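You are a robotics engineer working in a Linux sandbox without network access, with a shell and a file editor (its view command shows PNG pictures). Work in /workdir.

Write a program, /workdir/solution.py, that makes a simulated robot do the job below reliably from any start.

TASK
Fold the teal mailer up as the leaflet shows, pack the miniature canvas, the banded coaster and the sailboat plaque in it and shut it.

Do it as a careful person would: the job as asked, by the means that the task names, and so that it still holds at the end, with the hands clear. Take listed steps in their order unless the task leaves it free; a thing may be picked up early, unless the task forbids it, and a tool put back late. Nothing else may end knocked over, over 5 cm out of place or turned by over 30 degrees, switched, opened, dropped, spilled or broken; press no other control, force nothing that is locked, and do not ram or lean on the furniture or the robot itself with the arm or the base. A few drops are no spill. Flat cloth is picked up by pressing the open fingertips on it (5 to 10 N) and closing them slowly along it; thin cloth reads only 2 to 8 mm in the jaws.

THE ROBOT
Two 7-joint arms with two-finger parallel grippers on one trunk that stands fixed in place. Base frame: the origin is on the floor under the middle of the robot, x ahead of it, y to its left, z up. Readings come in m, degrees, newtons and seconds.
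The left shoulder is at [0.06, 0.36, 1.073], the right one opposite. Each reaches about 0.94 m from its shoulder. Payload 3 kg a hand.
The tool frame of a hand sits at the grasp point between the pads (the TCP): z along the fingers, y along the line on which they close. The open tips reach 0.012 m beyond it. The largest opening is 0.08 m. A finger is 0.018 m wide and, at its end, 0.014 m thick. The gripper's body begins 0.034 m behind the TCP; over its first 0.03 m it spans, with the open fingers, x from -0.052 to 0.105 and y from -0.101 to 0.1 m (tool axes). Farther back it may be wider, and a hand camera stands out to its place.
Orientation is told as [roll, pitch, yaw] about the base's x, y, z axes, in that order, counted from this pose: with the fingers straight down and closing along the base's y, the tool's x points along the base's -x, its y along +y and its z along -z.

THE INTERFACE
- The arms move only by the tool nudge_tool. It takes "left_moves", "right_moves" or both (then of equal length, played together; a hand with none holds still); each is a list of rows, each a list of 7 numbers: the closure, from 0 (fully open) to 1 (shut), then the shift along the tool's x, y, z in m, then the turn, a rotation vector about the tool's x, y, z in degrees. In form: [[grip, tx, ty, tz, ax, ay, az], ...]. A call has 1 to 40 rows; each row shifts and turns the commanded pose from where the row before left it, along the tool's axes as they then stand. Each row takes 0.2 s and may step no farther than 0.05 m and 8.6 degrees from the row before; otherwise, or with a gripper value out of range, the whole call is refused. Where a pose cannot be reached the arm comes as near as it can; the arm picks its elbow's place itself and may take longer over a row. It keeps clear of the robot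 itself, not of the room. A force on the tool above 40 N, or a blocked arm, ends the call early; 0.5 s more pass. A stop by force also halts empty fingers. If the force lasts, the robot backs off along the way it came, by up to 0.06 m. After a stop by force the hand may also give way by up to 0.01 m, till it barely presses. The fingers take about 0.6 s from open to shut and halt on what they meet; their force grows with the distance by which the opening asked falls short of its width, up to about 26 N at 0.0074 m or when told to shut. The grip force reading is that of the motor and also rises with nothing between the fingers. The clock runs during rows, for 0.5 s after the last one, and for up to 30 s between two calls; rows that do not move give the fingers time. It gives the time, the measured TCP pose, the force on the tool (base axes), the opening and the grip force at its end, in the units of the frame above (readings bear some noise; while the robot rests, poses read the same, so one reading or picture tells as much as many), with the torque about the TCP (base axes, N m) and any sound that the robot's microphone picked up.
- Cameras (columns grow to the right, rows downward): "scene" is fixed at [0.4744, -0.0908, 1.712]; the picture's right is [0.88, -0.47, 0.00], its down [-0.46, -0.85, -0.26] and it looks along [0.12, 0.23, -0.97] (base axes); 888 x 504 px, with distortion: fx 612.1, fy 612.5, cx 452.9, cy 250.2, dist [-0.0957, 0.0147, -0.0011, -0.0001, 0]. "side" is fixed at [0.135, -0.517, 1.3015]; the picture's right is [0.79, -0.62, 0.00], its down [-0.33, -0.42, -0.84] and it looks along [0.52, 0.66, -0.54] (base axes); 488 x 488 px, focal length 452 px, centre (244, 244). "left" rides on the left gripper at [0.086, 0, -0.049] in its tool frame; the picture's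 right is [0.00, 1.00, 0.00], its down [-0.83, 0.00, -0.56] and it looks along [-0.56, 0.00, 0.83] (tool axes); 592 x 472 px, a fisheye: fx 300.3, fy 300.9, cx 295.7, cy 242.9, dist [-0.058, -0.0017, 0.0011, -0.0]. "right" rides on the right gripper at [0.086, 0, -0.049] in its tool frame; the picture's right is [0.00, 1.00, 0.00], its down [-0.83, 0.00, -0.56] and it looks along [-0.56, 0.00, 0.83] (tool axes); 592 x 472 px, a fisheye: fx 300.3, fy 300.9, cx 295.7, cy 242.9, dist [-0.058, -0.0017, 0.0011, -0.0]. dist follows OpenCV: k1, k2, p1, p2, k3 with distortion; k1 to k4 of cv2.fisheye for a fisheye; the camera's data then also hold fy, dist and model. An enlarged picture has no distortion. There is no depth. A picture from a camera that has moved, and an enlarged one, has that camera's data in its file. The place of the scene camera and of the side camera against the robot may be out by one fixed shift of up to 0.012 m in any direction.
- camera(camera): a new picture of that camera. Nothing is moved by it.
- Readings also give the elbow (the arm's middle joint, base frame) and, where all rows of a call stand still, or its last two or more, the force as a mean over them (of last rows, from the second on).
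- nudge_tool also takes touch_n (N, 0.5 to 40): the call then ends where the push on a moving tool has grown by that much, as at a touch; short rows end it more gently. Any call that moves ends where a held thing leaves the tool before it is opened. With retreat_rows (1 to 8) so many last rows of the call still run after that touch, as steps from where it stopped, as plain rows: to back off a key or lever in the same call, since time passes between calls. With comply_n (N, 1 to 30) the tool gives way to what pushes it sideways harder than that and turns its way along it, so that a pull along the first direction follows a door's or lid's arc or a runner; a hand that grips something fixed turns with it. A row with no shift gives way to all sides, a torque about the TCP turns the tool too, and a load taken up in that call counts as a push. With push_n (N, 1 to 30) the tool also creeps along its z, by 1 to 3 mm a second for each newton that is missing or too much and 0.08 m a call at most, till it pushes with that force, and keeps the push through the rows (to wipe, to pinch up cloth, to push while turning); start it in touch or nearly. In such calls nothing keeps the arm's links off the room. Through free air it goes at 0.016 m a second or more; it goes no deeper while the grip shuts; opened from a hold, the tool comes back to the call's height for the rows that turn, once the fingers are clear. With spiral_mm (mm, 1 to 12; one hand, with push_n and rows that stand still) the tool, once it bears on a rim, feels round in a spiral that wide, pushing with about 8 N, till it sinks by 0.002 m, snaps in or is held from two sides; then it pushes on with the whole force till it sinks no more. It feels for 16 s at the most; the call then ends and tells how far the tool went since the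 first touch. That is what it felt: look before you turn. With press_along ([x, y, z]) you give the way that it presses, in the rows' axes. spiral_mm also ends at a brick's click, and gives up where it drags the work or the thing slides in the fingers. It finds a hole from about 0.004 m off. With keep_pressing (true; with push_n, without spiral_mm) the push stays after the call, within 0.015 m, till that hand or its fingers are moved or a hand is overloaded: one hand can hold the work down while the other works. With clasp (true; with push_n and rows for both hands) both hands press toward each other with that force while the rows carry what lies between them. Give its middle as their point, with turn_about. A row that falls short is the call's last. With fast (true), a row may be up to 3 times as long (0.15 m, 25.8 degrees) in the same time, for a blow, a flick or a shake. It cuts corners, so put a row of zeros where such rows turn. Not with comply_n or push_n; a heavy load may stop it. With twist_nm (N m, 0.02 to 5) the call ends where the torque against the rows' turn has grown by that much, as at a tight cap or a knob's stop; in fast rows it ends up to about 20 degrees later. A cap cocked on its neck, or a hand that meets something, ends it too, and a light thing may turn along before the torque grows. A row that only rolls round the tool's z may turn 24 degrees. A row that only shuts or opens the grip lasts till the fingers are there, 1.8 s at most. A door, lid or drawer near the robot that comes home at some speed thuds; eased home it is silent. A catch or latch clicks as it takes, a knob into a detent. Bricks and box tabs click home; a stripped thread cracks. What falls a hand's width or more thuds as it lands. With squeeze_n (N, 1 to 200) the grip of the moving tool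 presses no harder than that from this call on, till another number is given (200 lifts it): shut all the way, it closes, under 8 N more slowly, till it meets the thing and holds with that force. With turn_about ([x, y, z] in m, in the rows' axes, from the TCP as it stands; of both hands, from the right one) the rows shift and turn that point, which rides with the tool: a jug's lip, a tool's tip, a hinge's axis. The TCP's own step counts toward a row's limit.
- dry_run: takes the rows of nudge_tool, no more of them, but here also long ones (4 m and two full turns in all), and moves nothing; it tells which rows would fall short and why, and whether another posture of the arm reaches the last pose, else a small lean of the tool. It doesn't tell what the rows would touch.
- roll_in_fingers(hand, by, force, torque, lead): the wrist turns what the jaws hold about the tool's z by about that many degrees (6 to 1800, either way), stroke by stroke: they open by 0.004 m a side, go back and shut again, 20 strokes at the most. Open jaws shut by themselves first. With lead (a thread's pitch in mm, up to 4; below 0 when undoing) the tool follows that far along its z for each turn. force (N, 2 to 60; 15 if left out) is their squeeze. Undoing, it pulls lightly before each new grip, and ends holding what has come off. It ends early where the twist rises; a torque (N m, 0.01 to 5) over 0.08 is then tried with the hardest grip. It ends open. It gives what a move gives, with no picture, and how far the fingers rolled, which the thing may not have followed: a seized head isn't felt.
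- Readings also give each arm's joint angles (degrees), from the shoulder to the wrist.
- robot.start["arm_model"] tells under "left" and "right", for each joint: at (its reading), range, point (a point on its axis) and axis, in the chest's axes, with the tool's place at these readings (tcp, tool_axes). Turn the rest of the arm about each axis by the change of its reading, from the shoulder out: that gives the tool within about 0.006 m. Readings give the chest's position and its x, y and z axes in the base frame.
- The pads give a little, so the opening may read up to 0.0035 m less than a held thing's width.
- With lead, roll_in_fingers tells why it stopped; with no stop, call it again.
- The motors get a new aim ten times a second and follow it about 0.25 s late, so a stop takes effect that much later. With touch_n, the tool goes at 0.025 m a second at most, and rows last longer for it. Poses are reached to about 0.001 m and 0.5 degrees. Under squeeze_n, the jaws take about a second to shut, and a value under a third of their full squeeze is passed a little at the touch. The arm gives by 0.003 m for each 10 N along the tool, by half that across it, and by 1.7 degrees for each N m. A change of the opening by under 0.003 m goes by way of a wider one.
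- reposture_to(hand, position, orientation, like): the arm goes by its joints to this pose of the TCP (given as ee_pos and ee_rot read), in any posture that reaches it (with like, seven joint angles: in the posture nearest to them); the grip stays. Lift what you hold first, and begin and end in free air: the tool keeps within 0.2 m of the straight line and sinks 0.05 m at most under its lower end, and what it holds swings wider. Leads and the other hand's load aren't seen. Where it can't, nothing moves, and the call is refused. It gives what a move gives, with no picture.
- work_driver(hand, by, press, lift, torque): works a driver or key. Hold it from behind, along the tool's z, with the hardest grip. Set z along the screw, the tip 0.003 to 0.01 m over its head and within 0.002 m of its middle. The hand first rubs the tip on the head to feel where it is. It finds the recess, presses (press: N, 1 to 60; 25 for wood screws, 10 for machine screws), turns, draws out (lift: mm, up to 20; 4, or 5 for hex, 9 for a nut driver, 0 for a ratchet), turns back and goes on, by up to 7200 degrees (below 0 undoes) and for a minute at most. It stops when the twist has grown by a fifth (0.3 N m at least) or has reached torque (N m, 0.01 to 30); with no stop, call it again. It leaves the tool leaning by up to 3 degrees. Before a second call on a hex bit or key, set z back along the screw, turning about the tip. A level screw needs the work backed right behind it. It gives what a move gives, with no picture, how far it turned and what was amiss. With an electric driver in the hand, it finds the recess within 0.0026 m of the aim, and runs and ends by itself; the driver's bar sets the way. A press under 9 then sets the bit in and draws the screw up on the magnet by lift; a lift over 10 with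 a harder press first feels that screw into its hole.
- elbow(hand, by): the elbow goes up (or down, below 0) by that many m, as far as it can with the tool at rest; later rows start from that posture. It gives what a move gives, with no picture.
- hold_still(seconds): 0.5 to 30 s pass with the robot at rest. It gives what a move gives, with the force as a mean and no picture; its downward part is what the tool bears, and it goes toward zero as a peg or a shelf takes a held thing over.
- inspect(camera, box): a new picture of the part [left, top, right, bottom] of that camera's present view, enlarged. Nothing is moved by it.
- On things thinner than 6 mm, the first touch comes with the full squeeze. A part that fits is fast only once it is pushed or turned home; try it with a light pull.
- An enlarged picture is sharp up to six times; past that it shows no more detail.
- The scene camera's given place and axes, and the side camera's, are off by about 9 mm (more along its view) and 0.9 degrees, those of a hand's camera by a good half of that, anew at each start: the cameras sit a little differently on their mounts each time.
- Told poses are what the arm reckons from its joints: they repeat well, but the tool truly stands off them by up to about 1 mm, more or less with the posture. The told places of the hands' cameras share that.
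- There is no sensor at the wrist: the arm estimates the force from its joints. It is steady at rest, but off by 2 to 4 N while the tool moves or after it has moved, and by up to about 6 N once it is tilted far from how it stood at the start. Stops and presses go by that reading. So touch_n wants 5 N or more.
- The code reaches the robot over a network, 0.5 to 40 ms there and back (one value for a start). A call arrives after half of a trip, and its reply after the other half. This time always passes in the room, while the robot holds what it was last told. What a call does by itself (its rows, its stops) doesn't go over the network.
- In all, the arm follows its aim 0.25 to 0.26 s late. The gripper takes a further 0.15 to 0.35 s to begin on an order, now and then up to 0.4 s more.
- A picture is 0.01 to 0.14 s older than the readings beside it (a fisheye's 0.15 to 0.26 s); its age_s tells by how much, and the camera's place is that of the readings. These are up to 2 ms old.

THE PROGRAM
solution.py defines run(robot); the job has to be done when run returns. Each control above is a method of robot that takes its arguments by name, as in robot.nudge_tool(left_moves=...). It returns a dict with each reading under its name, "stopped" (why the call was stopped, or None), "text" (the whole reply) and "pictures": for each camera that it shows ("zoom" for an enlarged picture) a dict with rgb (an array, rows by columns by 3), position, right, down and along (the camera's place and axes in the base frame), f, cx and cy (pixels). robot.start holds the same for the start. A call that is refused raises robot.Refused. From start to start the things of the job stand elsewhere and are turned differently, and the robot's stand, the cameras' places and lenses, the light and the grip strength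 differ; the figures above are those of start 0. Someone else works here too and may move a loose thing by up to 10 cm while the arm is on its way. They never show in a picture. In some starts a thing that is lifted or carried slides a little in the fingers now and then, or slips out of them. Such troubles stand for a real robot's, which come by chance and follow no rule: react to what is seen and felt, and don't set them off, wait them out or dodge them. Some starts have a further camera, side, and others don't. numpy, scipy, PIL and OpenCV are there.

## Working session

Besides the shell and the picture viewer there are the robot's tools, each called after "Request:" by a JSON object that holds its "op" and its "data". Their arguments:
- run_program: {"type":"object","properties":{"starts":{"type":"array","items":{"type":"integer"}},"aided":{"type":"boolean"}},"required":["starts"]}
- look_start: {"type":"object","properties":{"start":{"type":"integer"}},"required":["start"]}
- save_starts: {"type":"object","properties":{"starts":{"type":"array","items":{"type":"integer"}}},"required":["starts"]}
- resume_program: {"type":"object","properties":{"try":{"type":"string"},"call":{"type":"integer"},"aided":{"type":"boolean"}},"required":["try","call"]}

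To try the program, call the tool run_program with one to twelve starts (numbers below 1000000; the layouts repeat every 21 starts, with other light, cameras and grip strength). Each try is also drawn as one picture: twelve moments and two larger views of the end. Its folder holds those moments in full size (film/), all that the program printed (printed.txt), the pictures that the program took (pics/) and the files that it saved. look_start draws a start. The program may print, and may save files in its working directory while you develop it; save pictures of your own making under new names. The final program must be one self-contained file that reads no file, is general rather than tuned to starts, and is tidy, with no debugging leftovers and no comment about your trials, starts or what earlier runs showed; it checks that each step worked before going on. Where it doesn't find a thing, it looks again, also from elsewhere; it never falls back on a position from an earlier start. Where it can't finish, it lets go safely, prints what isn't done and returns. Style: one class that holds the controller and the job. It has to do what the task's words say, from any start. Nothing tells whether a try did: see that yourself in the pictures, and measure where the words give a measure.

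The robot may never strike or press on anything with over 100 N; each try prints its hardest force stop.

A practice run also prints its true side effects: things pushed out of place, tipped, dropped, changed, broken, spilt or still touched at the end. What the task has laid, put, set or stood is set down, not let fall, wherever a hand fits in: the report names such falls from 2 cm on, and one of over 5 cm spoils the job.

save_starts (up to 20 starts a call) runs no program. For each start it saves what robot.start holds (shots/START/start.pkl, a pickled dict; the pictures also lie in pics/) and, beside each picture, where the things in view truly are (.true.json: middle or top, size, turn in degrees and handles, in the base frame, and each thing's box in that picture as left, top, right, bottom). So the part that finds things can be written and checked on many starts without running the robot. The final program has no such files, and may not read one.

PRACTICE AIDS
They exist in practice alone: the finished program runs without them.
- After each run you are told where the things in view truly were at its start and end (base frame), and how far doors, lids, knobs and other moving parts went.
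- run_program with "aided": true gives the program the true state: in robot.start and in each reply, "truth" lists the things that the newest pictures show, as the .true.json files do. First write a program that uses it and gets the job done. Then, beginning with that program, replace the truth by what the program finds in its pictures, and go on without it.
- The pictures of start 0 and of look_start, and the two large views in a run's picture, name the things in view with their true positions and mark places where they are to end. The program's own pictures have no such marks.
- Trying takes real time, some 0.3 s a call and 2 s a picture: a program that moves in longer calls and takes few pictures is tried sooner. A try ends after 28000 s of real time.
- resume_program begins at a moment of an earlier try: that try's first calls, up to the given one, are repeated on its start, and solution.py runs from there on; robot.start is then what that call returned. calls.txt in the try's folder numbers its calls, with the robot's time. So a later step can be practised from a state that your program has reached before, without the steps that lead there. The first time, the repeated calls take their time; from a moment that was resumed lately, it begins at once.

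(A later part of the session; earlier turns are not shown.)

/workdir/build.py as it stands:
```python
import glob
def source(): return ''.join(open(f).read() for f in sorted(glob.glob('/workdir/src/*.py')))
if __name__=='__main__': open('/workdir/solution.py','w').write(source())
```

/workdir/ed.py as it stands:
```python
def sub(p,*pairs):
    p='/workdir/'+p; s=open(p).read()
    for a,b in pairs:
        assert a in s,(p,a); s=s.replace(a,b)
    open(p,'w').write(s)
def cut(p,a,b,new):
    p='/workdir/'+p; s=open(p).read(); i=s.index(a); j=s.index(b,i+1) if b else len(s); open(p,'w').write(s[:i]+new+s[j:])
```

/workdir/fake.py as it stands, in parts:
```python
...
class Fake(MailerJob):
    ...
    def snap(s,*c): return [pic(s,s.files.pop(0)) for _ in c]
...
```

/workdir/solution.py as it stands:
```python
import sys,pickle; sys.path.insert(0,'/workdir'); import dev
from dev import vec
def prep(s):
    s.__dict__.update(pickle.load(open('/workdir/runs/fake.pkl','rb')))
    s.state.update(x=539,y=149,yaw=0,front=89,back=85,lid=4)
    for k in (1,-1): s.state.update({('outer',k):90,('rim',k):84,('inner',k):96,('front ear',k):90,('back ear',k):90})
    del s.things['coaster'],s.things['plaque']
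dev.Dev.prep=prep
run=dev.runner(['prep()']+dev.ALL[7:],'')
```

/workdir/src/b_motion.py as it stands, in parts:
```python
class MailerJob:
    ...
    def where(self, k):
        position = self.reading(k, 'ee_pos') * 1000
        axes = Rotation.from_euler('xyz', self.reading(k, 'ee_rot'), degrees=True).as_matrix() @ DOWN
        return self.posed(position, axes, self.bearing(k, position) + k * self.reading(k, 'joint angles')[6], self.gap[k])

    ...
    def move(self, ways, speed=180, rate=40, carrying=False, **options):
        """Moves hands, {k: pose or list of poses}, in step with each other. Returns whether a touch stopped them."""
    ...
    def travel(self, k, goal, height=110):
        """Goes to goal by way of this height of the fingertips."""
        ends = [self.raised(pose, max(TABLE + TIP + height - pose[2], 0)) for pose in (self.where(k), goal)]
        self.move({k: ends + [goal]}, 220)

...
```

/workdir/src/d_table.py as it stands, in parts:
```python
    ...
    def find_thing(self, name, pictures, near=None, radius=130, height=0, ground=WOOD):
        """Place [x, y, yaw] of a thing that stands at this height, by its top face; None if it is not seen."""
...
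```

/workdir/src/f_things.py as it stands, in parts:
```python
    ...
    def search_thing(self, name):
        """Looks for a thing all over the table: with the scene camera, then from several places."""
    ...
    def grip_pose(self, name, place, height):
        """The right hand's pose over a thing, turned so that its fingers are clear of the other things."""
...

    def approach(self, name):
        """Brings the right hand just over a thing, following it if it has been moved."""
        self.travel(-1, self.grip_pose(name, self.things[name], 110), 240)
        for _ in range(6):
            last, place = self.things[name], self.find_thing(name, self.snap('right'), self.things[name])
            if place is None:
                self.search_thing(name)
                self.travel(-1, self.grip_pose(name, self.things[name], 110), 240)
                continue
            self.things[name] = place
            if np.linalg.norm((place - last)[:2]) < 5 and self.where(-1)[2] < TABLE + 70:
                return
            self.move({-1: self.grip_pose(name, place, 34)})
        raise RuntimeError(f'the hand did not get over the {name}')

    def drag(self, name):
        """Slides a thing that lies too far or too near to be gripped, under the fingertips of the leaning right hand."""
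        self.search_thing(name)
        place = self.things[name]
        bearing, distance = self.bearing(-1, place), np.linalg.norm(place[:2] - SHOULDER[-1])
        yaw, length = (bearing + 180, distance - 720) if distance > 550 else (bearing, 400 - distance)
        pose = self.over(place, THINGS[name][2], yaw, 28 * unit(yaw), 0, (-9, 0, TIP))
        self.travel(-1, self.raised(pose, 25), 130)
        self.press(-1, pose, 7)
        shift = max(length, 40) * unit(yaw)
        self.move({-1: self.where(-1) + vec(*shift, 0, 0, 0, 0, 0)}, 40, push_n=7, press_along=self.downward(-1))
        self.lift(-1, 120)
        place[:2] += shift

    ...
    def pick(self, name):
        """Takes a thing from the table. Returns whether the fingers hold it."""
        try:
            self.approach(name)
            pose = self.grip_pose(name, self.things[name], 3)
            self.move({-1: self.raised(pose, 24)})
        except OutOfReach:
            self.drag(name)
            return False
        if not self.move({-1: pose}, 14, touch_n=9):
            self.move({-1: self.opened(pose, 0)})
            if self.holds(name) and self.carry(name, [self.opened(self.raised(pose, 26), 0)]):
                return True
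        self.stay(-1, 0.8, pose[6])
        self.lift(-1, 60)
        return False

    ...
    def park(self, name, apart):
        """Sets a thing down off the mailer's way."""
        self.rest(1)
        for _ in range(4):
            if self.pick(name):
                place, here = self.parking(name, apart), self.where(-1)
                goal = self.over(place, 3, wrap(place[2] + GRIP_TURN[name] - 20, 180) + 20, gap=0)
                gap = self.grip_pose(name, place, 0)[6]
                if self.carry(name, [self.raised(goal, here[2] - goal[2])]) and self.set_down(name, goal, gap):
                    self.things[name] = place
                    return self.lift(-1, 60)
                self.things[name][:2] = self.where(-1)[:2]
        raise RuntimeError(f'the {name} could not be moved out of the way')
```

```bash
cd /workdir; python3 - <<'E'
from ed import sub,cut
t=open('src/f_things.py').read()
a=t.index('    def approach'); b=t.index('    def drag')
t=t[:a]+'''    def approach(self, name):
        """Brings the right hand just over a thing. Returns False, with its new place noted, if it has been moved."""
        self.travel(-1, self.grip_pose(name, self.things[name], 110), 240)
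        for _ in range(5):
            last, place = self.things[name], self.find_thing(name, self.snap('right'), self.things[name])
            if place is None:
                self.search_thing(name)
                return False
            self.things[name], moved = place, np.linalg.norm((place - last)[:2])
            if moved > 25:
                return False
            if moved < 5 and self.where(-1)[2] < TABLE + 70:
                return True
            self.move({-1: self.grip_pose(name, place, 34)})
        raise RuntimeError(f'the hand did not get over the {name}')

'''+t[b:]
open('src/f_things.py','w').write(t)
sub('src/f_things.py',
('''            self.approach(name)
''','''            if not self.approach(name):
                return False
'''),
("        for _ in range(4):\n            if self.pick(name):","        for _ in range(6):\n            if self.pick(name):"))
sub('src/j_pack.py',("        for _ in range(4):\n            if not self.inside","        for _ in range(6):\n            if not self.inside"))
E
python3 build.py; python3 -c "import solution"; awk 'length>130' solution.py; grep -n "#" solution.py | grep -v -- "-----" | cut -c1-150; grep -n "print(\|open(\|import " solution.py; python3 - <<'E'
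import re,ast
t=open('/workdir/solution.py').read()
for n in ast.walk(ast.parse(t)):
    if isinstance(n,ast.FunctionDef) and len(re.findall(r'\b'+n.name+r'\b',t))<2: print('unused',n.name)
for c in re.findall(r'^([A-Z_, ]+) = ',t,re.M):
    for x in c.split(', '):
        if len(re.findall(r'\b'+x+r'\b',t))<2: print('unused',x)
print(re.findall(r'\n\n\n    \w+ \w+',t), len(t.split('\n')))
E
sed -n '/ packing$/,/def stow/p' solution.py; cp solution.py sol_v4.py
```

```text
17:TABLE = 740.0   # height of the table top
18:TIP = 12.4      # from the TCP to the fingertips
19:CARD = 3.0      # thickness of the card
20:ROW = 0.2       # seconds that a row of nudge_tool takes
21:REACH = 760     # from a shoulder to a hand that points down, seen from above
22:CELL = 2.5      # of the table's maps, which begin at MAP_CORNER
26:THINGS = {'coaster': (54, 54, 16), 'plaque': (64, 30, 18), 'canvas': (76, 52, 17)}   # in the order of packing
27:GRIP_TURN = {'coaster': 0, 'plaque': 90, 'canvas': 0}   # from a thing's yaw to the hand's
28:SPOTS = {'coaster': (7, -36), 'plaque': (-24, -30), 'canvas': (4, 37)}   # where they are set down in the tray
30:OVERHANG = 28   # of the front wall over the table's edge, to get a finger under it
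31:STROKE = 180    # longest slide under the fingertips, which creep on the card
137:# What the mailer covers of the table: as a flat blank, with front and back wall up, and as a tray with its lid upright.
142:BODY = outline_points(mirrored([(-105, 15), (-20, 25), (-20, 100), (20, 100), (20, 25), (52, 20)]), 20)   # of a hand
143:FOREARM = outline_points([(0, 0), (-240, 0), (-180, 65), (-70, 65)], 20)   # the right one, from the hand
162:        self.state = {'x': 0.0, 'y': 0.0, 'yaw': 0.0}   # the mailer's place, and each crease's angle
163:        self.things = {}                                # name: [x, y, yaw] on the table
164:        self.edges = []                                 # the table's edges: (inward normal, offset)
165:        self.room = None                                # map of the distance to the nearest fixed obstacle
166:        self.brink = self.pinned = self.bench = None    # the mailer's places, see plan_places
167:        self.lead = -1                                  # the hand that works the front wall
168:        self.clicked = False                            # whether tabs were heard going into their slots
368:            clear[int(picture['cy'] + 0.25 * picture['f']):] = 0   # the hand's own fingers
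1061:        if start > 8:   # the lid stands in the air: the pin takes it down
1404:        if name == 'plaque':   # it has the least room, so a slide in the fingers counts
8:import contextlib
9:import itertools
10:import re
12:import cv2
13:import numpy as np
14:from scipy import ndimage
15:from scipy.spatial.transform import Rotation
526:    def footprint(self, state):
543:            shape = cv2.resize(self.footprint(middle)[:250, :250].astype(np.float32), (125, 125), interpolation=cv2.INTER_AREA)
578:        blank = self.footprint(self.state)
1611:                print(f'Trying again: {error}.')
1640:                print(f"Stopped: {error}. Not done: {', '.join(list(steps)[number:])}.")
1643:            print('The mailer is folded, packed and shut.')
unused __init__
[] 1649
THINGS = {'coaster': (54, 54, 16), 'plaque': (64, 30, 18), 'canvas': (76, 52, 17)}   # in the order of packing
GRIP_TURN = {'coaster': 0, 'plaque': 90, 'canvas': 0}   # from a thing's yaw to the hand's
SPOTS = {'coaster': (7, -36), 'plaque': (-24, -30), 'canvas': (4, 37)}   # where they are set down in the tray
WOOD, TEAL = (190, 165, 130), (20, 75, 85)
OVERHANG = 28   # of the front wall over the table's edge, to get a finger under it
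STROKE = 180    # longest slide under the fingertips, which creep on the card
DOWN = np.diag([-1.0, 1.0, -1.0])


def vec(*values):
    return np.array(values, float)


def unit(angle):
    return vec(np.cos(np.radians(angle)), np.sin(np.radians(angle)))


def wrap(angle, period=360):
    return (angle + period / 2) % period - period / 2


def turn(rotation_vector):
    return Rotation.from_rotvec(rotation_vector, degrees=True).as_matrix()


def spin(angle):
    return turn([0, 0, angle])


def mirrored(half):
    """An outline from its left half."""
    return half + [(x, -y) for x, y in half[::-1]]


def blank_panels():
    """name: (parent, point on its crease, axis of the crease, outline on the flat blank)."""
    panels = {
        'floor': (None, (0, 0), (1, 0), mirrored([(-56.5, 93.3), (56.6, 93.3)])),
        'front': ('floor', (-56.5, 0), (0, 1),
                  mirrored([(-104.5, 0.1), (-107.4, 7.1), (-114.5, 10), (-114.5, 90), (-56.5, 90)])),
        'back': ('floor', (56.6, 0), (0, -1), mirrored([(56.6, 90), (114.6, 90)])),
        'lid': ('back', (114.6, 0), (0, -1), mirrored([(114.6, 82), (224, 82)])),
        'tuck': ('lid', (224, 0), (0, -1), mirrored([(224, 78), (254, 78), (270, 72), (276, 56)])),
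    }
    for k in HAND:
        sided = {
            'outer': ('floor', 93.3, [(-58.5, 93.3), (58.5, 93.3), (58.5, 151.3), (-58.5, 151.3)]),
            'rim': (('outer', k), 151.3, [(-56, 151.3), (56, 151.3), (56, 158.1), (-56, 158.1)]),
            'inner': (('rim', k), 158.1, [(-54, 158.1), (54, 158.1), (51, 214.6), (-51, 214.6)]),
            'front ear': ('front', 90, [(-60, 90), (-113, 90), (-111, 117), (-98, 142.5), (-60, 142.5)]),
            'back ear': ('back', 90, [(60, 90), (113, 90), (111, 117), (98, 142.5), (60, 142.5)]),
            'wing': ('lid', 82, [(117, 82), (121, 98), (137, 115), (165, 131), (200, 131), (218, 82)]),
        }
        for name, (parent, crease, outline) in sided.items():
            panels[name, k] = (parent, (0, crease * k), (k, 0), [(x, y * k) for x, y in outline])
    return panels


def outline_points(outline, step=5):
    """Points along an outline, anticlockwise, at the middle of the card's thickness."""
    corners = np.array(outline, float)
    if cv2.contourArea(corners.astype(np.float32), True) < 0:
        corners = corners[::-1]
    points = np.vstack([np.linspace(a, b, int(np.linalg.norm(b - a) / step) + 1, endpoint=False)
                        for a, b in zip(corners, np.roll(corners, -1, 0))])
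    return np.c_[points, np.full(len(points), CARD / 2)]


def details(image, step):
    """Brightness and two colour differences of a picture with step mm to the pixel, less their broad shading."""
    image = image.astype(np.float32) @ np.float32([[1, 1, 1], [1, -1, 0], [0, 1, -1]]).T
    margin = round(24 / step)
    return cv2.split((image - cv2.GaussianBlur(image, (0, 0), 12 / step))[margin:-margin, margin:-margin])


def painted(name, step, ground):
    """The top face of a thing on a ground of this colour, at step mm to the pixel, with x along the rows."""
    white, yellow = (215, 215, 230), (215, 180, 70)
    length, width = {'coaster': (96, 96), 'plaque': (120, 87), 'canvas': (135, 111)}[name]
    image = np.full((width * 4, length * 4, 3), ground, np.uint8)

    def pixels(points):
        return np.round((np.array(points) + (length / 2, width / 2)) * 4 - 0.5).astype(np.int32)

    def shape(colour, *corners):
        cv2.fillPoly(image, [pixels(corners)], colour)

    def disc(colour, centre, radius):
        shape(colour, *[centre + radius * unit(angle) for angle in range(0, 360, 10)])

    if name == 'coaster':
        blue = (55, 55, 180)
        for colour, radius in ((blue, 27), (white, 22.5), (blue, 17), (yellow, 12.5), (blue, 6.5)):
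            disc(colour, (0, 0), radius)
    elif name == 'plaque':
        shape((175, 45, 55), (-32, -15), (32, -15), (32, 15), (-32, 15))
        shape(white, (0, 13), (0, -3.5), (-12, -3.5))
        shape(yellow, (1, 10.5), (1, -3.5), (11, -3.5))
        shape(white, (-13.5, -5), (13.5, -5), (9, -11), (-9, -11))
    else:
        for y in range(26):
            shape((222 - y // 10, 212 - 1.6 * y, 167 - 2.6 * y), (-38, y - 2), (38, y - 2), (38, 26), (-38, 26))
        shape((55, 80, 180), (-38, -26), (38, -26), (38, -2), (-38, -2))
        shape((65, 65, 90), (-38, -5), (0, -5), (0, 0), (-38, 0))
        disc((205, 70, 55), (15.5, 10.5), 9.3)
    size = round(length / step), round(width / step)
    return cv2.GaussianBlur(cv2.resize(image.astype(np.float32), size, interpolation=cv2.INTER_AREA), (0, 0), 0.7)


PANELS = blank_panels()
OUTLINES = {name: outline_points(panel[3]) for name, panel in PANELS.items()}
# What the mailer covers of the table: as a flat blank, with front and back wall up, and as a tray with its lid upright.
FLAT = outline_points(mirrored([(-114.5, 110), (-98, 143), (-58, 143), (-52, 217), (52, 217), (58, 143), (98, 143),
                                (200, 131), (224, 80), (260, 78), (276, 56)]), 12)
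WALLED = outline_points(mirrored([(-60, 143), (-52, 217), (52, 217), (60, 143)]), 12)
TRAY = outline_points(mirrored([(-60, 96), (50, 96), (55, 131), (75, 131)]), 12)
BODY = outline_points(mirrored([(-105, 15), (-20, 25), (-20, 100), (20, 100), (20, 25), (52, 20)]), 20)   # of a hand
FOREARM = outline_points([(0, 0), (-240, 0), (-180, 65), (-70, 65)], 20)   # the right one, from the hand


class Blocked(RuntimeError):
    """A move ended before its goal."""


class OutOfReach(Blocked):
    """The arm could not take up a pose."""


class MailerJob:
    """The controller (motion, sight, planning) and the job. A step that fails raises RuntimeError."""

    def __init__(self, robot):
        self.robot = robot
        self.now = robot.start
        self.gap = {k: 80.0 for k in HAND}
        self.mounts = {name: np.zeros(6) for name in ('left', 'right', 'scene')}
        self.state = {'x': 0.0, 'y': 0.0, 'yaw': 0.0}   # the mailer's place, and each crease's angle
        self.things = {}                                # name: [x, y, yaw] on the table
        self.edges = []                                 # the table's edges: (inward normal, offset)
        self.room = None                                # map of the distance to the nearest fixed obstacle
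        self.brink = self.pinned = self.bench = None    # the mailer's places, see plan_places
        self.lead = -1                                  # the hand that works the front wall
        self.clicked = False                            # whether tabs were heard going into their slots

    # ------------------------------------------------------------------ poses

    @staticmethod
    def axes(pose):
        return turn([-pose[5], pose[4], 0]) @ spin(pose[3]) @ DOWN

    @staticmethod
    def posed(position, axes, yaw_near, gap):
        """The pose with these tool axes, its yaw unwrapped to near yaw_near."""
        up = -axes[:, 2]
        level = np.hypot(*up[:2])
        lean = up[:2] / max(level, 1e-9) * np.degrees(np.arctan2(level, up[2]))
        upright = turn([-lean[1], lean[0], 0]).T @ axes @ DOWN
        yaw = np.degrees(np.arctan2(upright[1, 0], upright[0, 0]))
        return vec(*position, yaw_near + wrap(yaw - yaw_near), *lean, gap)

    @staticmethod
    def raised(pose, height):
        return pose + vec(0, 0, height, 0, 0, 0, 0)

    @staticmethod
    def opened(pose, gap):
        return vec(*pose[:6], gap)

    @staticmethod
    def bearing(k, place):
        return np.degrees(np.arctan2(place[1] - SHOULDER[k][1], place[0] - SHOULDER[k][0]))

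    @staticmethod
    def unfolded(k, pose):
        """The pose moved ahead as far as the arm needs in order not to fold up."""
        nearest = SHOULDER[k][0] + np.sqrt(max(385**2 - (pose[1] - SHOULDER[k][1])**2, 0))
        return vec(max(pose[0], nearest, 360), *pose[1:])

    def reading(self, k, name):
        return np.array(self.now[f'{HAND[k]}_{name}'])

    def where(self, k):
        position = self.reading(k, 'ee_pos') * 1000
        axes = Rotation.from_euler('xyz', self.reading(k, 'ee_rot'), degrees=True).as_matrix() @ DOWN
        return self.posed(position, axes, self.bearing(k, position) + k * self.reading(k, 'joint angles')[6], self.gap[k])

    def world(self, point):
        return vec(self.state['x'], self.state['y'], TABLE) + spin(self.state['yaw']) @ vec(*point)

    def local(self, point):
        return spin(-self.state['yaw']) @ (vec(*point) - vec(self.state['x'], self.state['y'], TABLE))

    def over(self, place, height, yaw, lean=(0, 0), gap=80, point=(0, 0, TIP)):
        """The pose that puts this point of the tool at a height over a place on the table."""
        pose = vec(0, 0, 0, yaw, *lean, gap)
        pose[:3] = vec(*place[:2], TABLE + height) - self.axes(pose) @ point
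        return pose

    def pose(self, at, yaw, lean=(0, 0), gap=0, point=(0, 0, TIP)):
        """The pose that puts this point of the tool at a point of the mailer's frame."""
        heading = self.state['yaw']
        return self.over(self.world(at), at[2], yaw + heading, spin(heading)[:2, :2] @ lean, gap, point)

    def turned(self, pose, about, by):
        """The pose carried round a point of the mailer's frame by a rotation vector of that frame."""
        rotation, centre = turn(spin(self.state['yaw']) @ by), self.world(about)
        return self.posed(centre + rotation @ (pose[:3] - centre), rotation @ self.axes(pose), pose[3], pose[6])

    # ------------------------------------------------------------------ motion

    def rows(self, ways, speed, rate):
        """nudge_tool rows through the hands' waypoints, and the number of the waypoint that each heads for."""
        rows, heading = {k: [] for k in ways}, []
        last = {k: self.where(k) for k in ways}
        for i in range(max(map(len, ways.values()))):
            goal = {k: way[min(i, len(way) - 1)] for k, way in ways.items()}
            seconds = max(max(np.linalg.norm((goal[k] - last[k])[:3]) / speed,
                              np.linalg.norm((goal[k] - last[k])[3:6]) / rate) for k in ways)
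            count = max(1, int(seconds / ROW + 0.999))
            for k in ways:
                poses = np.linspace(last[k], goal[k], count + 1)
                for a, b in zip(poses, poses[1:]):
                    axes = self.axes(a)
                    row = (np.clip(1 - goal[k][6] / 80, 0, 1), *(axes.T @ (b - a)[:3] / 1000),
                           *Rotation.from_matrix(axes.T @ self.axes(b)).as_rotvec(degrees=True))
                    rows[k].append([float(value) for value in row])
            heading += [i] * count
            last = goal
        return rows, heading

    def move(self, ways, speed=180, rate=40, carrying=False, **options):
        """Moves hands, {k: pose or list of poses}, in step with each other. Returns whether a touch stopped them."""
        ways = {k: list(way) if np.ndim(way) == 2 else [way] for k, way in ways.items()}
        rows, heading = self.rows(ways, speed, rate)
        for first in range(0, len(heading), 40):
            self.now = self.robot.nudge_tool(**{f'{HAND[k]}_moves': rows[k][first:first + 40] for k in ways}, **options)
            self.clicked |= 'click' in self.now['text']
            stop = self.now['stopped'] or ''
            row = re.search(r'row (\d+)', self.now['text']) if stop else None
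            reached = heading[min(first + (int(row[1]) if row else 40), len(heading)) - 1]
            for k, way in ways.items():
                self.gap[k] = way[min(reached, len(way) - 1)][6]
            if 'left the tool' in stop and not carrying:
                rest = {k: way[min(reached, len(way) - 1):] for k, way in ways.items()}
                return self.move(rest, speed, rate, **options)
< truncated lines 285-1108 >
... < 52:
            self.swing_floor(k)
        self.rest(-k)
        self.slide_by_wall(k, self.bench)
        self.look([-k], {'front': (90,), 'back': (67, 45, 0), 'lid': (0, 20)})
        if self.state['back'] < 52:
            raise RuntimeError('the back wall did not stay up')

    def crease_front(self):
        """Presses the front wall, which was bent back as a handle, down once more."""
        def push(angle, radius=48, y=-22):
            return self.wall_push(angle, y, (-22, 8), 50, radius)

        k = self.lead
        held = self.holds_card(k)
        start = 35 if held else self.state['front']
        below = max(start - 17, 12)
        self.hold_down(-k, 21)
        if held:
            self.move({k: [self.wall_grip(k, -22), self.wall_grip(k, -22, 50)]})
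        else:
            self.move({k: self.raised(push(below, 78, 55), 80)})
        self.move({k: [self.raised(push(below, 78, 55), 8), push(below, 78), push(below, 53), push(start + 5, 52)]})
        self.move({k: [push(a, 54 - 0.06 * a) for a in (45, 60, 75, 90, 105, 120, 132, 142) if a > start + 15]}, 100)
        inward = self.axes(self.where(k)).T @ spin(self.state['yaw']) @ (0.5, 0, -0.87)
        self.stay(k, 5, push_n=10, press_along=inward.tolist())
        self.move({k: [push(a) for a in (130, 110, 90, 70)] + [self.raised(push(70), 60)]}, 120)
        self.lift(-k, 80)
        self.look([k, -k], {'front': (83, 55)})
        if self.state['front'] < 68:
            raise RuntimeError('the front wall did not stay up')

    def ear_axes(self, wall, k, angle):
        """An ear's corner at the floor, and the ways up its crease, along it and out of its outer face."""
        end, (cos, sin) = 1 if wall == 'back' else -1, unit(self.state[wall])
        inward, side = vec(-end * sin, 0, cos), vec(0, k, 0)
        along, out = np.array([unit(angle), unit(angle - 90)]) @ [side, inward]
        return vec(56.5 * end, 90 * k, 1.5), vec(end * cos, 0, sin), along, out

    def push_back_ear(self, k):
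        """One finger pushes the ear round from behind, past the lid's wing."""
        def push(angle, height, yaw, x, y, away=0, lifted=0):
            corner, up, along, out = self.ear_axes('back', k, angle)
            bulk = abs(self.axes(vec(0, 0, 0, yaw * k, x, y * k)).T @ out) @ (9, 7, 4)
            return self.pose(corner + height * up + (42 - 0.06 * angle) * along + (1.5 + away + bulk) * out,
                             yaw * k, (x, y * k), 60, (0, 37 * k, TIP - 4 + lifted))

        way = ((0, 37, -72, -7, 30), (25, 33, -65, -7, 32), (50, 29, -50, -10, 32), (75, 29, -42, -8, 28),
               (100, 32, -30, -10, 22), (118, 35, -24, -12, 18), (134, 37, -20, -14, 14))
        self.move({k: [push(*way[0], 10, lifted) for lifted in (70, 0)]})
        self.move({k: [push(*step) for step in way]}, 60)
        self.wait(3)
        self.move({k: [push(*step) for step in way[5:2:-1]] + [push(*way[3], 4, 60)]}, 100)

    def twist_front_ear(self, k):
        """The fingers pinch the ear and twist it round: a push would only tilt the wall."""
        def grip(angle, gap=0, height=44):
            pose = self.pose(corner + height * up + 32 * along, -90 * k, (self.state['front'] - 90, 0), gap, (0, 0, 0))
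            return self.turned(pose, corner, -k * angle * up)

        corner, up, along, _ = self.ear_axes('front', k, 0)
        start = self.state.get(('front ear', k), 0)
        if self.pinch(k, [grip(start, 40, 110), grip(start, 40)]):
            self.move({k: [grip(angle) for angle in np.linspace(start, 136, 9)]}, 60)
            self.wait(3)
            self.move({k: [grip(angle) for angle in (120, 100, 82)]}, 60)
            start = 82
        self.move({k: [grip(start, 30)] * 4 + [grip(start, 30, 110)]})

    def fold_ear(self, wall, k):
        ear = f'{wall} ear', k
        for tries in itertools.count():
            if self.state.get(ear, 0) > (66 if tries < 2 else 52):
                return
            if tries == 3:
                raise RuntimeError(f'a {wall} ear did not stay folded')
            (self.push_back_ear if wall == 'back' else self.twist_front_ear)(k)
            self.look([k], {ear: (80, 55, 30, 0)}, 3, x=-30 if wall == 'back' else 30)

    def fold_ears(self):
        for k in (self.lead, -self.lead):
            self.hold_down(-k, 16)
            self.look([k], drift=3)
            self.fold_ear('back', k)
            self.fold_ear('front', k)
            self.lift(-k, 80)
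            self.look([1, -1])

    # ------------------------------------------------------------------ side walls

    def rolled(self, pose, k, angle):
        """The pose carried along as side k of the mailer is tipped up."""
        return self.turned(pose, (0, -93 * k, 0), (angle * k, 0, 0))

    def flap_grip(self, k, outer, inner, gap=0, out=0):
        """Hand k's fingers about the end of the inner wall; outer and inner are the two walls' slopes."""
        y, z = vec(93.3, 1.5) + 58 * unit(outer) + 6.8 * unit((outer + inner) / 2) + (48 + out) * unit(inner)
        return self.pose((0, y * k, z), 0, (0, (90 - inner) * k), gap, (0, 0, 0))

    def raise_side(self, k):
        """The other hand tips the mailer, so that hand k can pinch side k's flap and carry it upright.

        Returns whether the flap was held all the way.
        """
        start = max(self.state.get(('outer', k), 0), 0)
        tip = np.clip(24 - start, 0, 16)
        hold = self.wall_grip(-k)
        y, z = vec(-93, 0) + 186.3 * unit(0.7 * tip) + 122 * unit(start + 0.7 * tip)

        def hook(out, up=0):
            return self.pose((0, (y + out) * k, max(z - 30, 30) + up), 0, (0, 40 * k), 70, (0, 35 * k, TIP))

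        self.move({k: hook(25, 60), -k: self.rolled(hold, k, tip)}, 120)
        self.move({k: [hook(25), hook(-12)]}, 80)
        at = self.rolled(self.flap_grip(k, start, start + max(tip, self.state['rim', k] + 3), 70), k, tip)
        if not self.pinch(k, [at]):
            self.move({k: [at] * 4 + [hook(25, 60)], -k: hold}, 80)
            return False
        steps = [step for step in ((15, 38, 9), (30, 55, 0), (50, 72, 0), (70, 85, 0), (88, 92, 0)) if step[0] > start + 8]
        self.move({k: [self.rolled(self.flap_grip(k, outer, inner), k, tip) for outer, inner, tip in steps],
                   -k: [self.rolled(hold, k, tip) for _, _, tip in steps]}, 60)
        self.wait(3)
        held = self.holds_card(k)
        self.move({k: [self.flap_grip(k, 70, 75), self.flap_grip(k, 55, 58)]}, 60)
        self.move({k: self.flap_grip(k, 55, 58, 40)})
        self.move({k: self.flap_grip(k, 50, 55, 50, 45)}, 60)
        return held

    def rolled_over(self, k):
        return self.state['rim', k] + self.state['inner', k] > 70

    def roll_over(self, k):
        """One finger pushes the inner wall over the ears, the other one then holds the outer wall up."""
        def leading(y, z):
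            return self.pose((0, y * k, z), 0, (-6, 30 * k), 40, (0, -34 * k, TIP))

        def trailing(y, z, lean=42, gap=50):
            return self.pose((0, y * k, z), 0, (-6, lean * k), gap, (0, k * gap / 2, TIP))

        if self.rolled_over(k):
            self.move({k: [trailing(170, 90), trailing(170, 31)]})
            self.move({k: [trailing(130, 31), trailing(112, 44), trailing(95, 49, 30, 40)]}, 50)
        else:
            y, z = vec(93, 0) + 124 * unit(self.state['outer', k] - 16)
            self.move({k: [leading(y + 25, z + 50), leading(y + 5, z)]})
            self.move({k: [leading(y - 25, z), leading(165, 68), leading(130, 84), leading(95, 92), leading(68, 86),
                           leading(46, 76)]}, 60)
        self.move({k: self.outer_pad(k, 42, 9, 40)}, 30)

    def outer_pad(self, k, height, lean, gap):
        return self.pose((0, 95 * k, height), 0, (-5, lean * k), gap, (0, k * gap / 2, TIP))

    def hold_back_wall(self, k):
        """A fingertip on the top edge of side k's back ear draws the back wall upright and holds it."""
        def ear_top(angle, up=0):
            corner, _, _, _ = self.ear_axes('back', k, 0)
            cos, sin = unit(self.state['back ear', k])
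            x, z = 47.3 * unit(angle) + 41 * sin * unit(angle + 90)
            return self.pose(corner + (x, 41 * cos * k, z + up), 0, (-27, 22 * k))

        start = self.state['back']
        self.move({k: [ear_top(start, 50), ear_top(start, 8)]}, 100)
        if not self.move({k: ear_top(start, -8)}, 8, touch_n=5):
            raise RuntimeError('the finger missed the ear')
        touch = self.where(k) - ear_top(start)
        angles = [start] * 3 + list(np.linspace(start, 90, 6)[1:]) + [90] * 4
        self.move({k: [touch + ear_top(angle) for angle in angles]}, 25,
                  push_n=13, press_along=self.downward(k), keep_pressing=True)
        if self.where(k)[2] > (touch + ear_top(90))[2] + 3:
            self.stay(k, 2, push_n=19, press_along=self.downward(k), keep_pressing=True)

    def double_wall(self, k):
        """The inner finger draws the inner wall against the ears while the outer one keeps the outer wall upright."""
        self.move({k: self.outer_pad(k, 44, 4, 28)}, 25)
        for _ in range(8):
            self.stay(k, 1, self.reading(k, 'opening') * 1000 - 8)
            gap = self.reading(k, 'opening') * 1000
            self.move({k: self.opened(self.outer_pad(k, 44, 0, gap), self.gap[k])}, 25)
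            if gap < 15:
                return
        raise RuntimeError('an inner wall did not go down')

    def clamp_wall(self, k):
        """Goes down astride the doubled wall and squeezes it flat."""
        for _ in range(4):
            with contextlib.suppress(Blocked):
                self.stay(k, 1, 20)
                self.move({k: self.pose((0, 90 * k, 24), 0, (-3, 0), 20)}, 12, touch_n=12)
                self.stay(k, 1.2, 0)
                if self.where(k)[2] < TABLE + TIP + 30 and self.reading(k, 'opening') < 0.012:
                    return

    def latch(self, k):
        """Presses the doubled wall down with the palm till its tabs have clicked into the slots."""
        self.stay(k, 1.2, squeeze_n=7)
        for force in (22, 26, 30):
            self.stay(k, 3, push_n=force)
            if self.clicked:
                break
        self.move({k: [self.opened(self.raised(self.where(k), 3), 24)] * 2}, squeeze_n=200)
        self.lift(k, 70 if self.clicked else 24)

    def stand_side(self, k):
        for _ in range(4):
            if self.state['outer', k] > 37 or self.rolled_over(k):
                return
            self.take_wall(-k)
            held = self.raise_side(k)
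            self.look([k], {('outer', k): (50, 25, 5), ('rim', k): (10, 45)}, 4)
            if not held or self.state['outer', k] <= 37:
                self.let_go_wall(-k)
                self.look([1, -1], {('outer', k): (self.state['outer', k],), 'front': (85,)})
        raise RuntimeError('a side wall did not stay up')

    def fold_side(self, k):
        first = self.state.get(('outer', -k), 0) < 80
        self.state = {('outer', k): 0, ('rim', k): 4, ('inner', k): 3, **self.state}
        self.stand_side(k)
        if not self.holds_card(-k):
            self.take_wall(-k)
        self.roll_over(k)
        self.state.update({('outer', k): 88, ('rim', k): 45, ('inner', k): 75, ('front ear', k): 90, ('back ear', k): 90})
        if first:
            self.let_go_wall(-k)
            self.look([-k], {'back': (self.state['back'], 80), ('rim', k): (45, 70), ('inner', k): (75,)}, 4)
            self.hold_back_wall(-k)
        self.clicked = False
        self.double_wall(k)
        for tries in itertools.count():
            self.clamp_wall(k)
            if self.holds_card(-k):
                self.let_go_wall(-k)
            else:
                self.lift(-k, 60)
            self.latch(k)
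            if self.clicked:
                break
            if tries == 2:
                raise RuntimeError('a side wall did not latch')
            self.look([-k], {'front': (85,)})
            self.take_wall(-k)
        self.state.update({'front': 87, 'back': 83, ('outer', k): 90, ('rim', k): 83, ('inner', k): 97})
        self.look([1, -1], {('outer', k): (90, 60), ('rim', k): (83, 55), ('inner', k): (97, 60)})
        if self.state['outer', k] < 80:
            raise RuntimeError('a side wall did not stay latched')

    # ------------------------------------------------------------------ packing

    def shift_tray(self, place):
        k = 1
        self.rest(-k)
        self.travel(k, self.wall_grip(k, 0, 50, 115), 150)
        self.take_wall(k)
        self.slide_by_wall(k, place)
        self.let_go_wall(k)
        self.look([k], {'front': (88,)})

    def make_room(self):
        """Slides the tray if the right hand could not get into it or at one of the things on the table."""
        grips = [self.grip_pose(name, place, 0) for name, place in self.things.items() if not self.inside(place)]
        hands = np.vstack([self.spread(BODY, grip, grip[3]) for grip in grips])
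        arms = np.vstack([self.spread(FOREARM, grip, self.bearing(-1, grip)) for grip in grips])

        def cramp(places):
            off_tray = abs(hands - places[..., None, :] - (8, 0)) - (68, 131)
            off_lid = np.maximum(abs(arms - places[..., None, :] - (78, 0)) - (22, 110), 0)
            return (np.maximum(15 - off_tray.max(-1).min(-1), 0)
                    + np.maximum(75 - np.linalg.norm(off_lid, axis=-1).min(-1), 0))

        if cramp(self.place()[:2]) > 5 or self.stretch(-1, self.place()[:2] + (10, 60)) > 25:
            self.shift_tray(self.best_place(
                lambda p: 20 * cramp(p) + self.crowding(TRAY, p, 0) + self.overhang(TRAY, p, 0, 12)
                + 40 * self.stretch(-1, p + (10, 60)) + 40 * np.maximum(430 - p[..., 0], 0), self.place()))
            self.rest(1)

    def check_tray(self):
        """Makes sure that the tray still stands where it was measured; if not, the left hand goes to look."""
        state, place = self.state, self.place()
        if self.measure(['left', 'right', 'scene'], drift=8) and np.linalg.norm(self.place() - place) < 6:
            self.state = state
        else:
            self.look([1], drift=20)
            self.rest(1)

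    def inside(self, place):
        return (abs(self.local((*place[:2], TABLE))[:2]) < (50, 80)).all()

    def in_tray(self, name):
        """Where a thing lies on the tray's floor, as the right hand's camera sees it; None if it does not."""
        if self.where(-1)[2] > TABLE + 200:
            self.travel(-1, self.pose((-20, -40, 125), 0, (-8, 0), 80), 240)
        for x, y in ((-5, 0), (10, -30), (10, 30)):
            self.move({-1: self.pose((x, y, 125), 0, (-8, 0), 80)})
            place = self.find_thing(name, self.snap('right'), self.world((0, 0, 0)), 70, CARD, TEAL)
            if place is not None and self.inside(place):
                return self.local((*place[:2], TABLE))[:2]
        return None

    def stow(self, name):
```

```bash
cd /workdir && cmp solution.py sol_v4.py && echo same && wc -l solution.py && python3 -c "import solution"
```

```text
same
1648 solution.py
```

Request:
{"op": "run_program", "data": {"starts": [147,148,149,150,151,152,153,154,155,156,157,158]}}

```text
start 147: the program ran to its end; ended at 649 s after 447 calls; force stops 0; side effects: none; picture: runs/136_start147/film.png
truly, at the start (base frame, m): teal mailer middle [0.53, 0.16, 0.741], turned -85.0 degrees; miniature canvas middle [0.781, -0.11, 0.748], turned -43.0 degrees; teal mailer inside top [0.534, 0.161, 0.743], turned -85.0 degrees; banded coaster middle [0.53, -0.142, 0.748], turned 116.0 degrees; sailboat plaque middle [0.678, -0.086, 0.749], turned -98.0 degrees; teal mailer left front ear middle [0.437, 0.268, 0.741], turned to -0.0 degrees (shut 90.0, open 0.0); teal mailer left outer wall middle [0.52, 0.282, 0.741], turned to -0.0 degrees (shut 90.0, open 0.0); teal mailer left wall top middle [0.517, 0.315, 0.741], turned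 to 0.0 degrees (shut 90.0, open 0.0); teal mailer left inner wall middle [0.514, 0.346, 0.741], turned to 0.0 degrees (shut 90.0, open 0.0); teal mailer front wall middle [0.445, 0.153, 0.741], turned to 0.0 degrees (shut 90.0, open 0.0); teal mailer left back ear middle [0.604, 0.282, 0.741], turned to 0.0 degrees (shut 90.0, open 0.0); top knob middle [0.47, 0.464, 0.76], turned -90.0 degrees; teal mailer back wall middle [0.615, 0.168, 0.741], turned to -0.0 degrees (shut 90.0, open 0.0); teal mailer left lid wing middle [0.691, 0.278, 0.741], turned to 0.0 degrees (shut 90.0, open 0.0); spacer tube middle [0.47, 0.538, 0.787], turned -90.0 degrees; teal mailer right front ear middle [0.456, 0.039, 0.741], turned to -0.0 degrees (shut 90.0, open 0.0)
truly, at the end (base frame, m): teal mailer middle [0.49, 0.081, 0.741], turned -94.0 degrees; miniature canvas middle [0.493, 0.118, 0.751], turned -2.0 degrees; teal mailer inside top [0.494, 0.081, 0.743], turned -94.0 degrees; banded coaster middle [0.51, 0.04, 0.751], turned 112.0 degrees; holed disc middle [0.635, 0.459, 0.75], turned -90.0 degrees; spacer tube middle [0.47, 0.538, 0.787], turned -90.0 degrees; top knob middle [0.47, 0.464, 0.76], turned -90.0 degrees; cast iron foot middle [0.615, 0.612, 0.819], turned -90.0 degrees; ball ring middle [0.47, 0.612, 0.76], turned -90.0 degrees; peg board middle [0.47, 0.612, 0.753], turned -90.0 degrees; bearing washer middle [0.47, 0.686, 0.759], turned -90.0 degrees; brush carousel leaflet middle [0.898, 0.612, 0.873], turned -90.0 degrees; teal mailer left wall top middle [0.496, 0.171, 0.8], turned to 87.7 degrees (shut 90.0, open 0.0); teal mailer left back ear middle [0.527, 0.169, 0.769], turned to 89.5 degrees (shut 90.0, open 0.0); teal mailer left outer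 wall middle [0.496, 0.174, 0.771], turned to 89.5 degrees (shut 90.0, open 0.0); teal mailer left inner wall middle [0.496, 0.167, 0.771], turned to 91.6 degrees (shut 90.0, open 0.0)
truly, parts that move: teal mailer left front ear turns from 90 (shut) to 0 (open) degrees: -0 at the start, -16.3 to 135.5 on the way, 89.5 at the end; teal mailer left outer wall turns from 90 (shut) to 0 (open) degrees: -0 at the start, -2 to 90.4 on the way, 89.5 at the end; teal mailer left wall top turns from 90 (shut) to 0 (open) degrees: 0 at the start, -1.4 to 98 on the way, 87.7 at the end; teal mailer left inner wall turns from 90 (shut) to 0 (open) degrees: 0 at the start, -0.9 to 107.4 on the way, 91.6 at the end; teal mailer front wall turns from 90 (shut) to 0 (open) degrees: 0 at the start, -36.3 to 144.1 on the way, 88.3 at the end; teal mailer left back ear turns from 90 (shut) to 0 (open) degrees: 0 at the start, -0.2 to 134.2 on the way, 89.5 at the end; teal mailer back wall turns from 90 (shut) to 0 (open) degrees: -0 at the start, -0 to 91.5 on the way, 91.3 at the end; teal mailer left lid wing turns from 90 (shut) to 0 (open) degrees: 0 at the start, -0.5 to 172 on the way, 92.4 at the end
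The mailer is folded, packed and shut.

start 148: the program ran to its end; ended at 626 s after 423 calls; force stops 1, the hardest at 40 N; side effects: none; picture: runs/136_start148/film.png
truly, at the start (base frame, m): teal mailer middle [0.404, 0.127, 0.741], turned -103.0 degrees; miniature canvas middle [0.464, -0.141, 0.748], turned 70.0 degrees; teal mailer inside top [0.408, 0.126, 0.743], turned -103.0 degrees; banded coaster middle [0.562, -0.166, 0.748], turned -116.0 degrees; sailboat plaque middle [0.626, -0.084, 0.749], turned 150.0 degrees; teal mailer left lid wing middle [0.594, 0.188, 0.741], turned to 0.0 degrees (shut 90.0, open 0.0); teal mailer left back ear middle [0.513, 0.219, 0.741], turned to 0.0 degrees (shut 90.0, open 0.0); teal mailer lid middle [0.569, 0.087, 0.741], turned to -0.0 degrees (shut 90.0, open 0.0); teal mailer back wall middle [0.488, 0.107, 0.741], turned to -0.0 degrees (shut 90.0, open 0.0); teal mailer left outer wall middle [0.433, 0.246, 0.741], turned to -0.0 degrees (shut 90.0, open 0.0); teal mailer left wall top middle [0.44, 0.278, 0.741], turned to 0.0 degrees (shut 90.0, open 0.0); teal mailer tuck flap middle [0.647, 0.069, 0.741], turned to -0.0 degrees (shut 90.0, open 0.0); teal mailer left inner wall middle [0.448, 0.308, 0.741], turned to 0.0 degrees (shut 90.0, open 0.0); teal mailer right lid wing middle [0.546, -0.013, 0.741], turned to 0.0 degrees (shut 90.0, open 0.0); teal mailer right back ear middle [0.459, -0.004, 0.741], turned to 0.0 degrees (shut 90.0, open 0.0); teal mailer left front ear middle [0.349, 0.258, 0.741], turned to -0.0 degrees (shut 90.0, open 0.0)
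truly, at the end (base frame, m): teal mailer middle [0.493, 0.068, 0.741], turned -94.0 degrees; miniature canvas middle [0.499, 0.108, 0.751], turned -4.0 degrees; teal mailer inside top [0.497, 0.068, 0.743], turned -94.0 degrees; banded coaster middle [0.514, 0.027, 0.751], turned -123.0 degrees; sailboat plaque middle [0.467, 0.04, 0.752], turned 85.0 degrees; holed disc middle [0.535, 0.459, 0.75], turned -90.0 degrees; brush carousel leaflet middle [0.798, 0.612, 0.873], turned -90.0 degrees; cast iron foot middle [0.515, 0.612, 0.819], turned -90.0 degrees; spacer tube middle [0.37, 0.538, 0.787], turned -90.0 degrees; top knob middle [0.37, 0.464, 0.76], turned -90.0 degrees; ball ring middle [0.37, 0.612, 0.76], turned -90.0 degrees; teal mailer left wall top middle [0.499, 0.158, 0.8], turned to 88.1 degrees (shut 90.0, open 0.0); peg board middle [0.37, 0.612, 0.753], turned -90.0 degrees; teal mailer left back ear middle [0.53, 0.156, 0.769], turned to 89.5 degrees (shut 90.0, open 0.0); teal mailer left outer wall middle [0.499, 0.162, 0.771], turned to 89.5 degrees (shut 90.0, open 0.0); teal mailer left inner wall middle [0.499, 0.154, 0.771], turned to 91.2 degrees (shut 90.0, open 0.0)
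truly, parts that move: teal mailer left lid wing turns from 90 (shut) to 0 (open) degrees: 0 at the start, 0 to 172 on the way, 93.2 at the end; teal mailer left back ear turns from 90 (shut) to 0 (open) degrees: 0 at the start, -0.2 to 133.5 on the way, 89.5 at the end; teal mailer lid turns from 90 (shut) to 0 (open) degrees: -0 at the start, -0.1 to 91.2 on the way, 91.1 at the end; teal mailer back wall turns from 90 (shut) to 0 (open) degrees: -0 at the start, -0 to 91.3 on the way, 91.3 at the end; teal mailer left outer wall turns from 90 (shut) to 0 (open) degrees: -0 at the start, -1.4 to 90.4 on the way, 89.5 at the end; teal mailer left wall top turns from 90 (shut) to 0 (open) degrees: 0 at the start, -1 to 98.5 on the way, 88.1 at the end; teal mailer tuck flap turns from 90 (shut) to 0 (open) degrees: -0 at the start, -0 to 112.7 on the way, 88.4 at the end; teal mailer left inner wall turns from 90 (shut) to 0 (open) degrees: 0 at the start, -0.5 to 111.9 on the way, 91.2 at the end
The mailer is folded, packed and shut.

start 149: the program ran to its end; ended at 698 s after 464 calls; force stops 0; side effects: none; picture: runs/136_start149/film.png
truly, at the start (base frame, m): teal mailer middle [0.585, 0.11, 0.741], turned 23.0 degrees; miniature canvas middle [0.769, -0.124, 0.748], turned -76.0 degrees; teal mailer inside top [0.584, 0.114, 0.743], turned 23.0 degrees; banded coaster middle [0.613, -0.133, 0.748], turned 173.0 degrees; sailboat plaque middle [0.525, -0.132, 0.749], turned 41.0 degrees; teal mailer lid middle [0.52, 0.267, 0.741], turned to -0.0 degrees (shut 90.0, open 0.0); teal mailer back wall middle [0.552, 0.189, 0.741], turned to -0.0 degrees (shut 90.0, open 0.0); teal mailer right lid wing middle [0.615, 0.307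, 0.741], turned to 0.0 degrees (shut 90.0, open 0.0); teal mailer tuck flap middle [0.489, 0.341, 0.741], turned to -0.0 degrees (shut 90.0, open 0.0); teal mailer left lid wing middle [0.424, 0.228, 0.741], turned to 0.0 degrees (shut 90.0, open 0.0); teal mailer right back ear middle [0.659, 0.232, 0.741], turned to 0.0 degrees (shut 90.0, open 0.0); teal mailer left back ear middle [0.447, 0.144, 0.741], turned to 0.0 degrees (shut 90.0, open 0.0); teal mailer right outer wall middle [0.698, 0.157, 0.741], turned to -0.0 degrees (shut 90.0, open 0.0); teal mailer left outer wall middle [0.472, 0.063, 0.741], turned to -0.0 degrees (shut 90.0, open 0.0); teal mailer right wall top middle [0.728, 0.17, 0.741], turned to 0.0 degrees (shut 90.0, open 0.0); top knob middle [0.47, 0.464, 0.76], turned -90.0 degrees
truly, at the end (base frame, m): teal mailer middle [0.487, 0.081, 0.741], turned -92.0 degrees; miniature canvas middle [0.49, 0.122, 0.751], turned 179.0 degrees; teal mailer inside top [0.491, 0.081, 0.743], turned -92.0 degrees; banded coaster middle [0.509, 0.041, 0.751], turned 167.0 degrees; sailboat plaque middle [0.458, 0.05, 0.752], turned 88.0 degrees; holed disc middle [0.635, 0.459, 0.75], turned -90.0 degrees; spacer tube middle [0.47, 0.538, 0.787], turned -90.0 degrees; top knob middle [0.47, 0.464, 0.76], turned -90.0 degrees; cast iron foot middle [0.615, 0.612, 0.819], turned -90.0 degrees; ball ring middle [0.47, 0.612, 0.76], turned -90.0 degrees; peg board middle [0.47, 0.612, 0.753], turned -90.0 degrees; bearing washer middle [0.47, 0.686, 0.759], turned -90.0 degrees; brush carousel leaflet middle [0.898, 0.612, 0.873], turned -90.0 degrees; teal mailer left wall top middle [0.49, 0.171, 0.8], turned to 84.6 degrees (shut 90.0, open 0.0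); teal mailer left back ear middle [0.522, 0.17, 0.769], turned to 89.5 degrees (shut 90.0, open 0.0); teal mailer left outer wall middle [0.491, 0.175, 0.771], turned to 89.5 degrees (shut 90.0, open 0.0)
truly, parts that move: teal mailer lid turns from 90 (shut) to 0 (open) degrees: -0 at the start, -0 to 92.1 on the way, 92.1 at the end; teal mailer back wall turns from 90 (shut) to 0 (open) degrees: -0 at the start, -0 to 91.5 on the way, 90.3 at the end; teal mailer right lid wing turns from 90 (shut) to 0 (open) degrees: 0 at the start, -6.2 to 172 on the way, 103.2 at the end; teal mailer tuck flap turns from 90 (shut) to 0 (open) degrees: -0 at the start, -0 to 114.8 on the way, 87.3 at the end; teal mailer left lid wing turns from 90 (shut) to 0 (open) degrees: 0 at the start, -0.1 to 172 on the way, 92.8 at the end; teal mailer right back ear turns from 90 (shut) to 0 (open) degrees: 0 at the start, 0 to 130.9 on the way, 89.5 at the end; teal mailer left back ear turns from 90 (shut) to 0 (open) degrees: 0 at the start, -0.1 to 132.9 on the way, 89.5 at the end; teal mailer right outer wall turns from 90 (shut) to 0 (open) degrees: -0 at the start, -0.4 to 90.5 on the way, 89.5 at the end
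The mailer is folded, packed and shut.

start 150: the program ran to its end; ended at 756 s after 496 calls; force stops 0; side effects: none; picture: runs/136_start150/film.png
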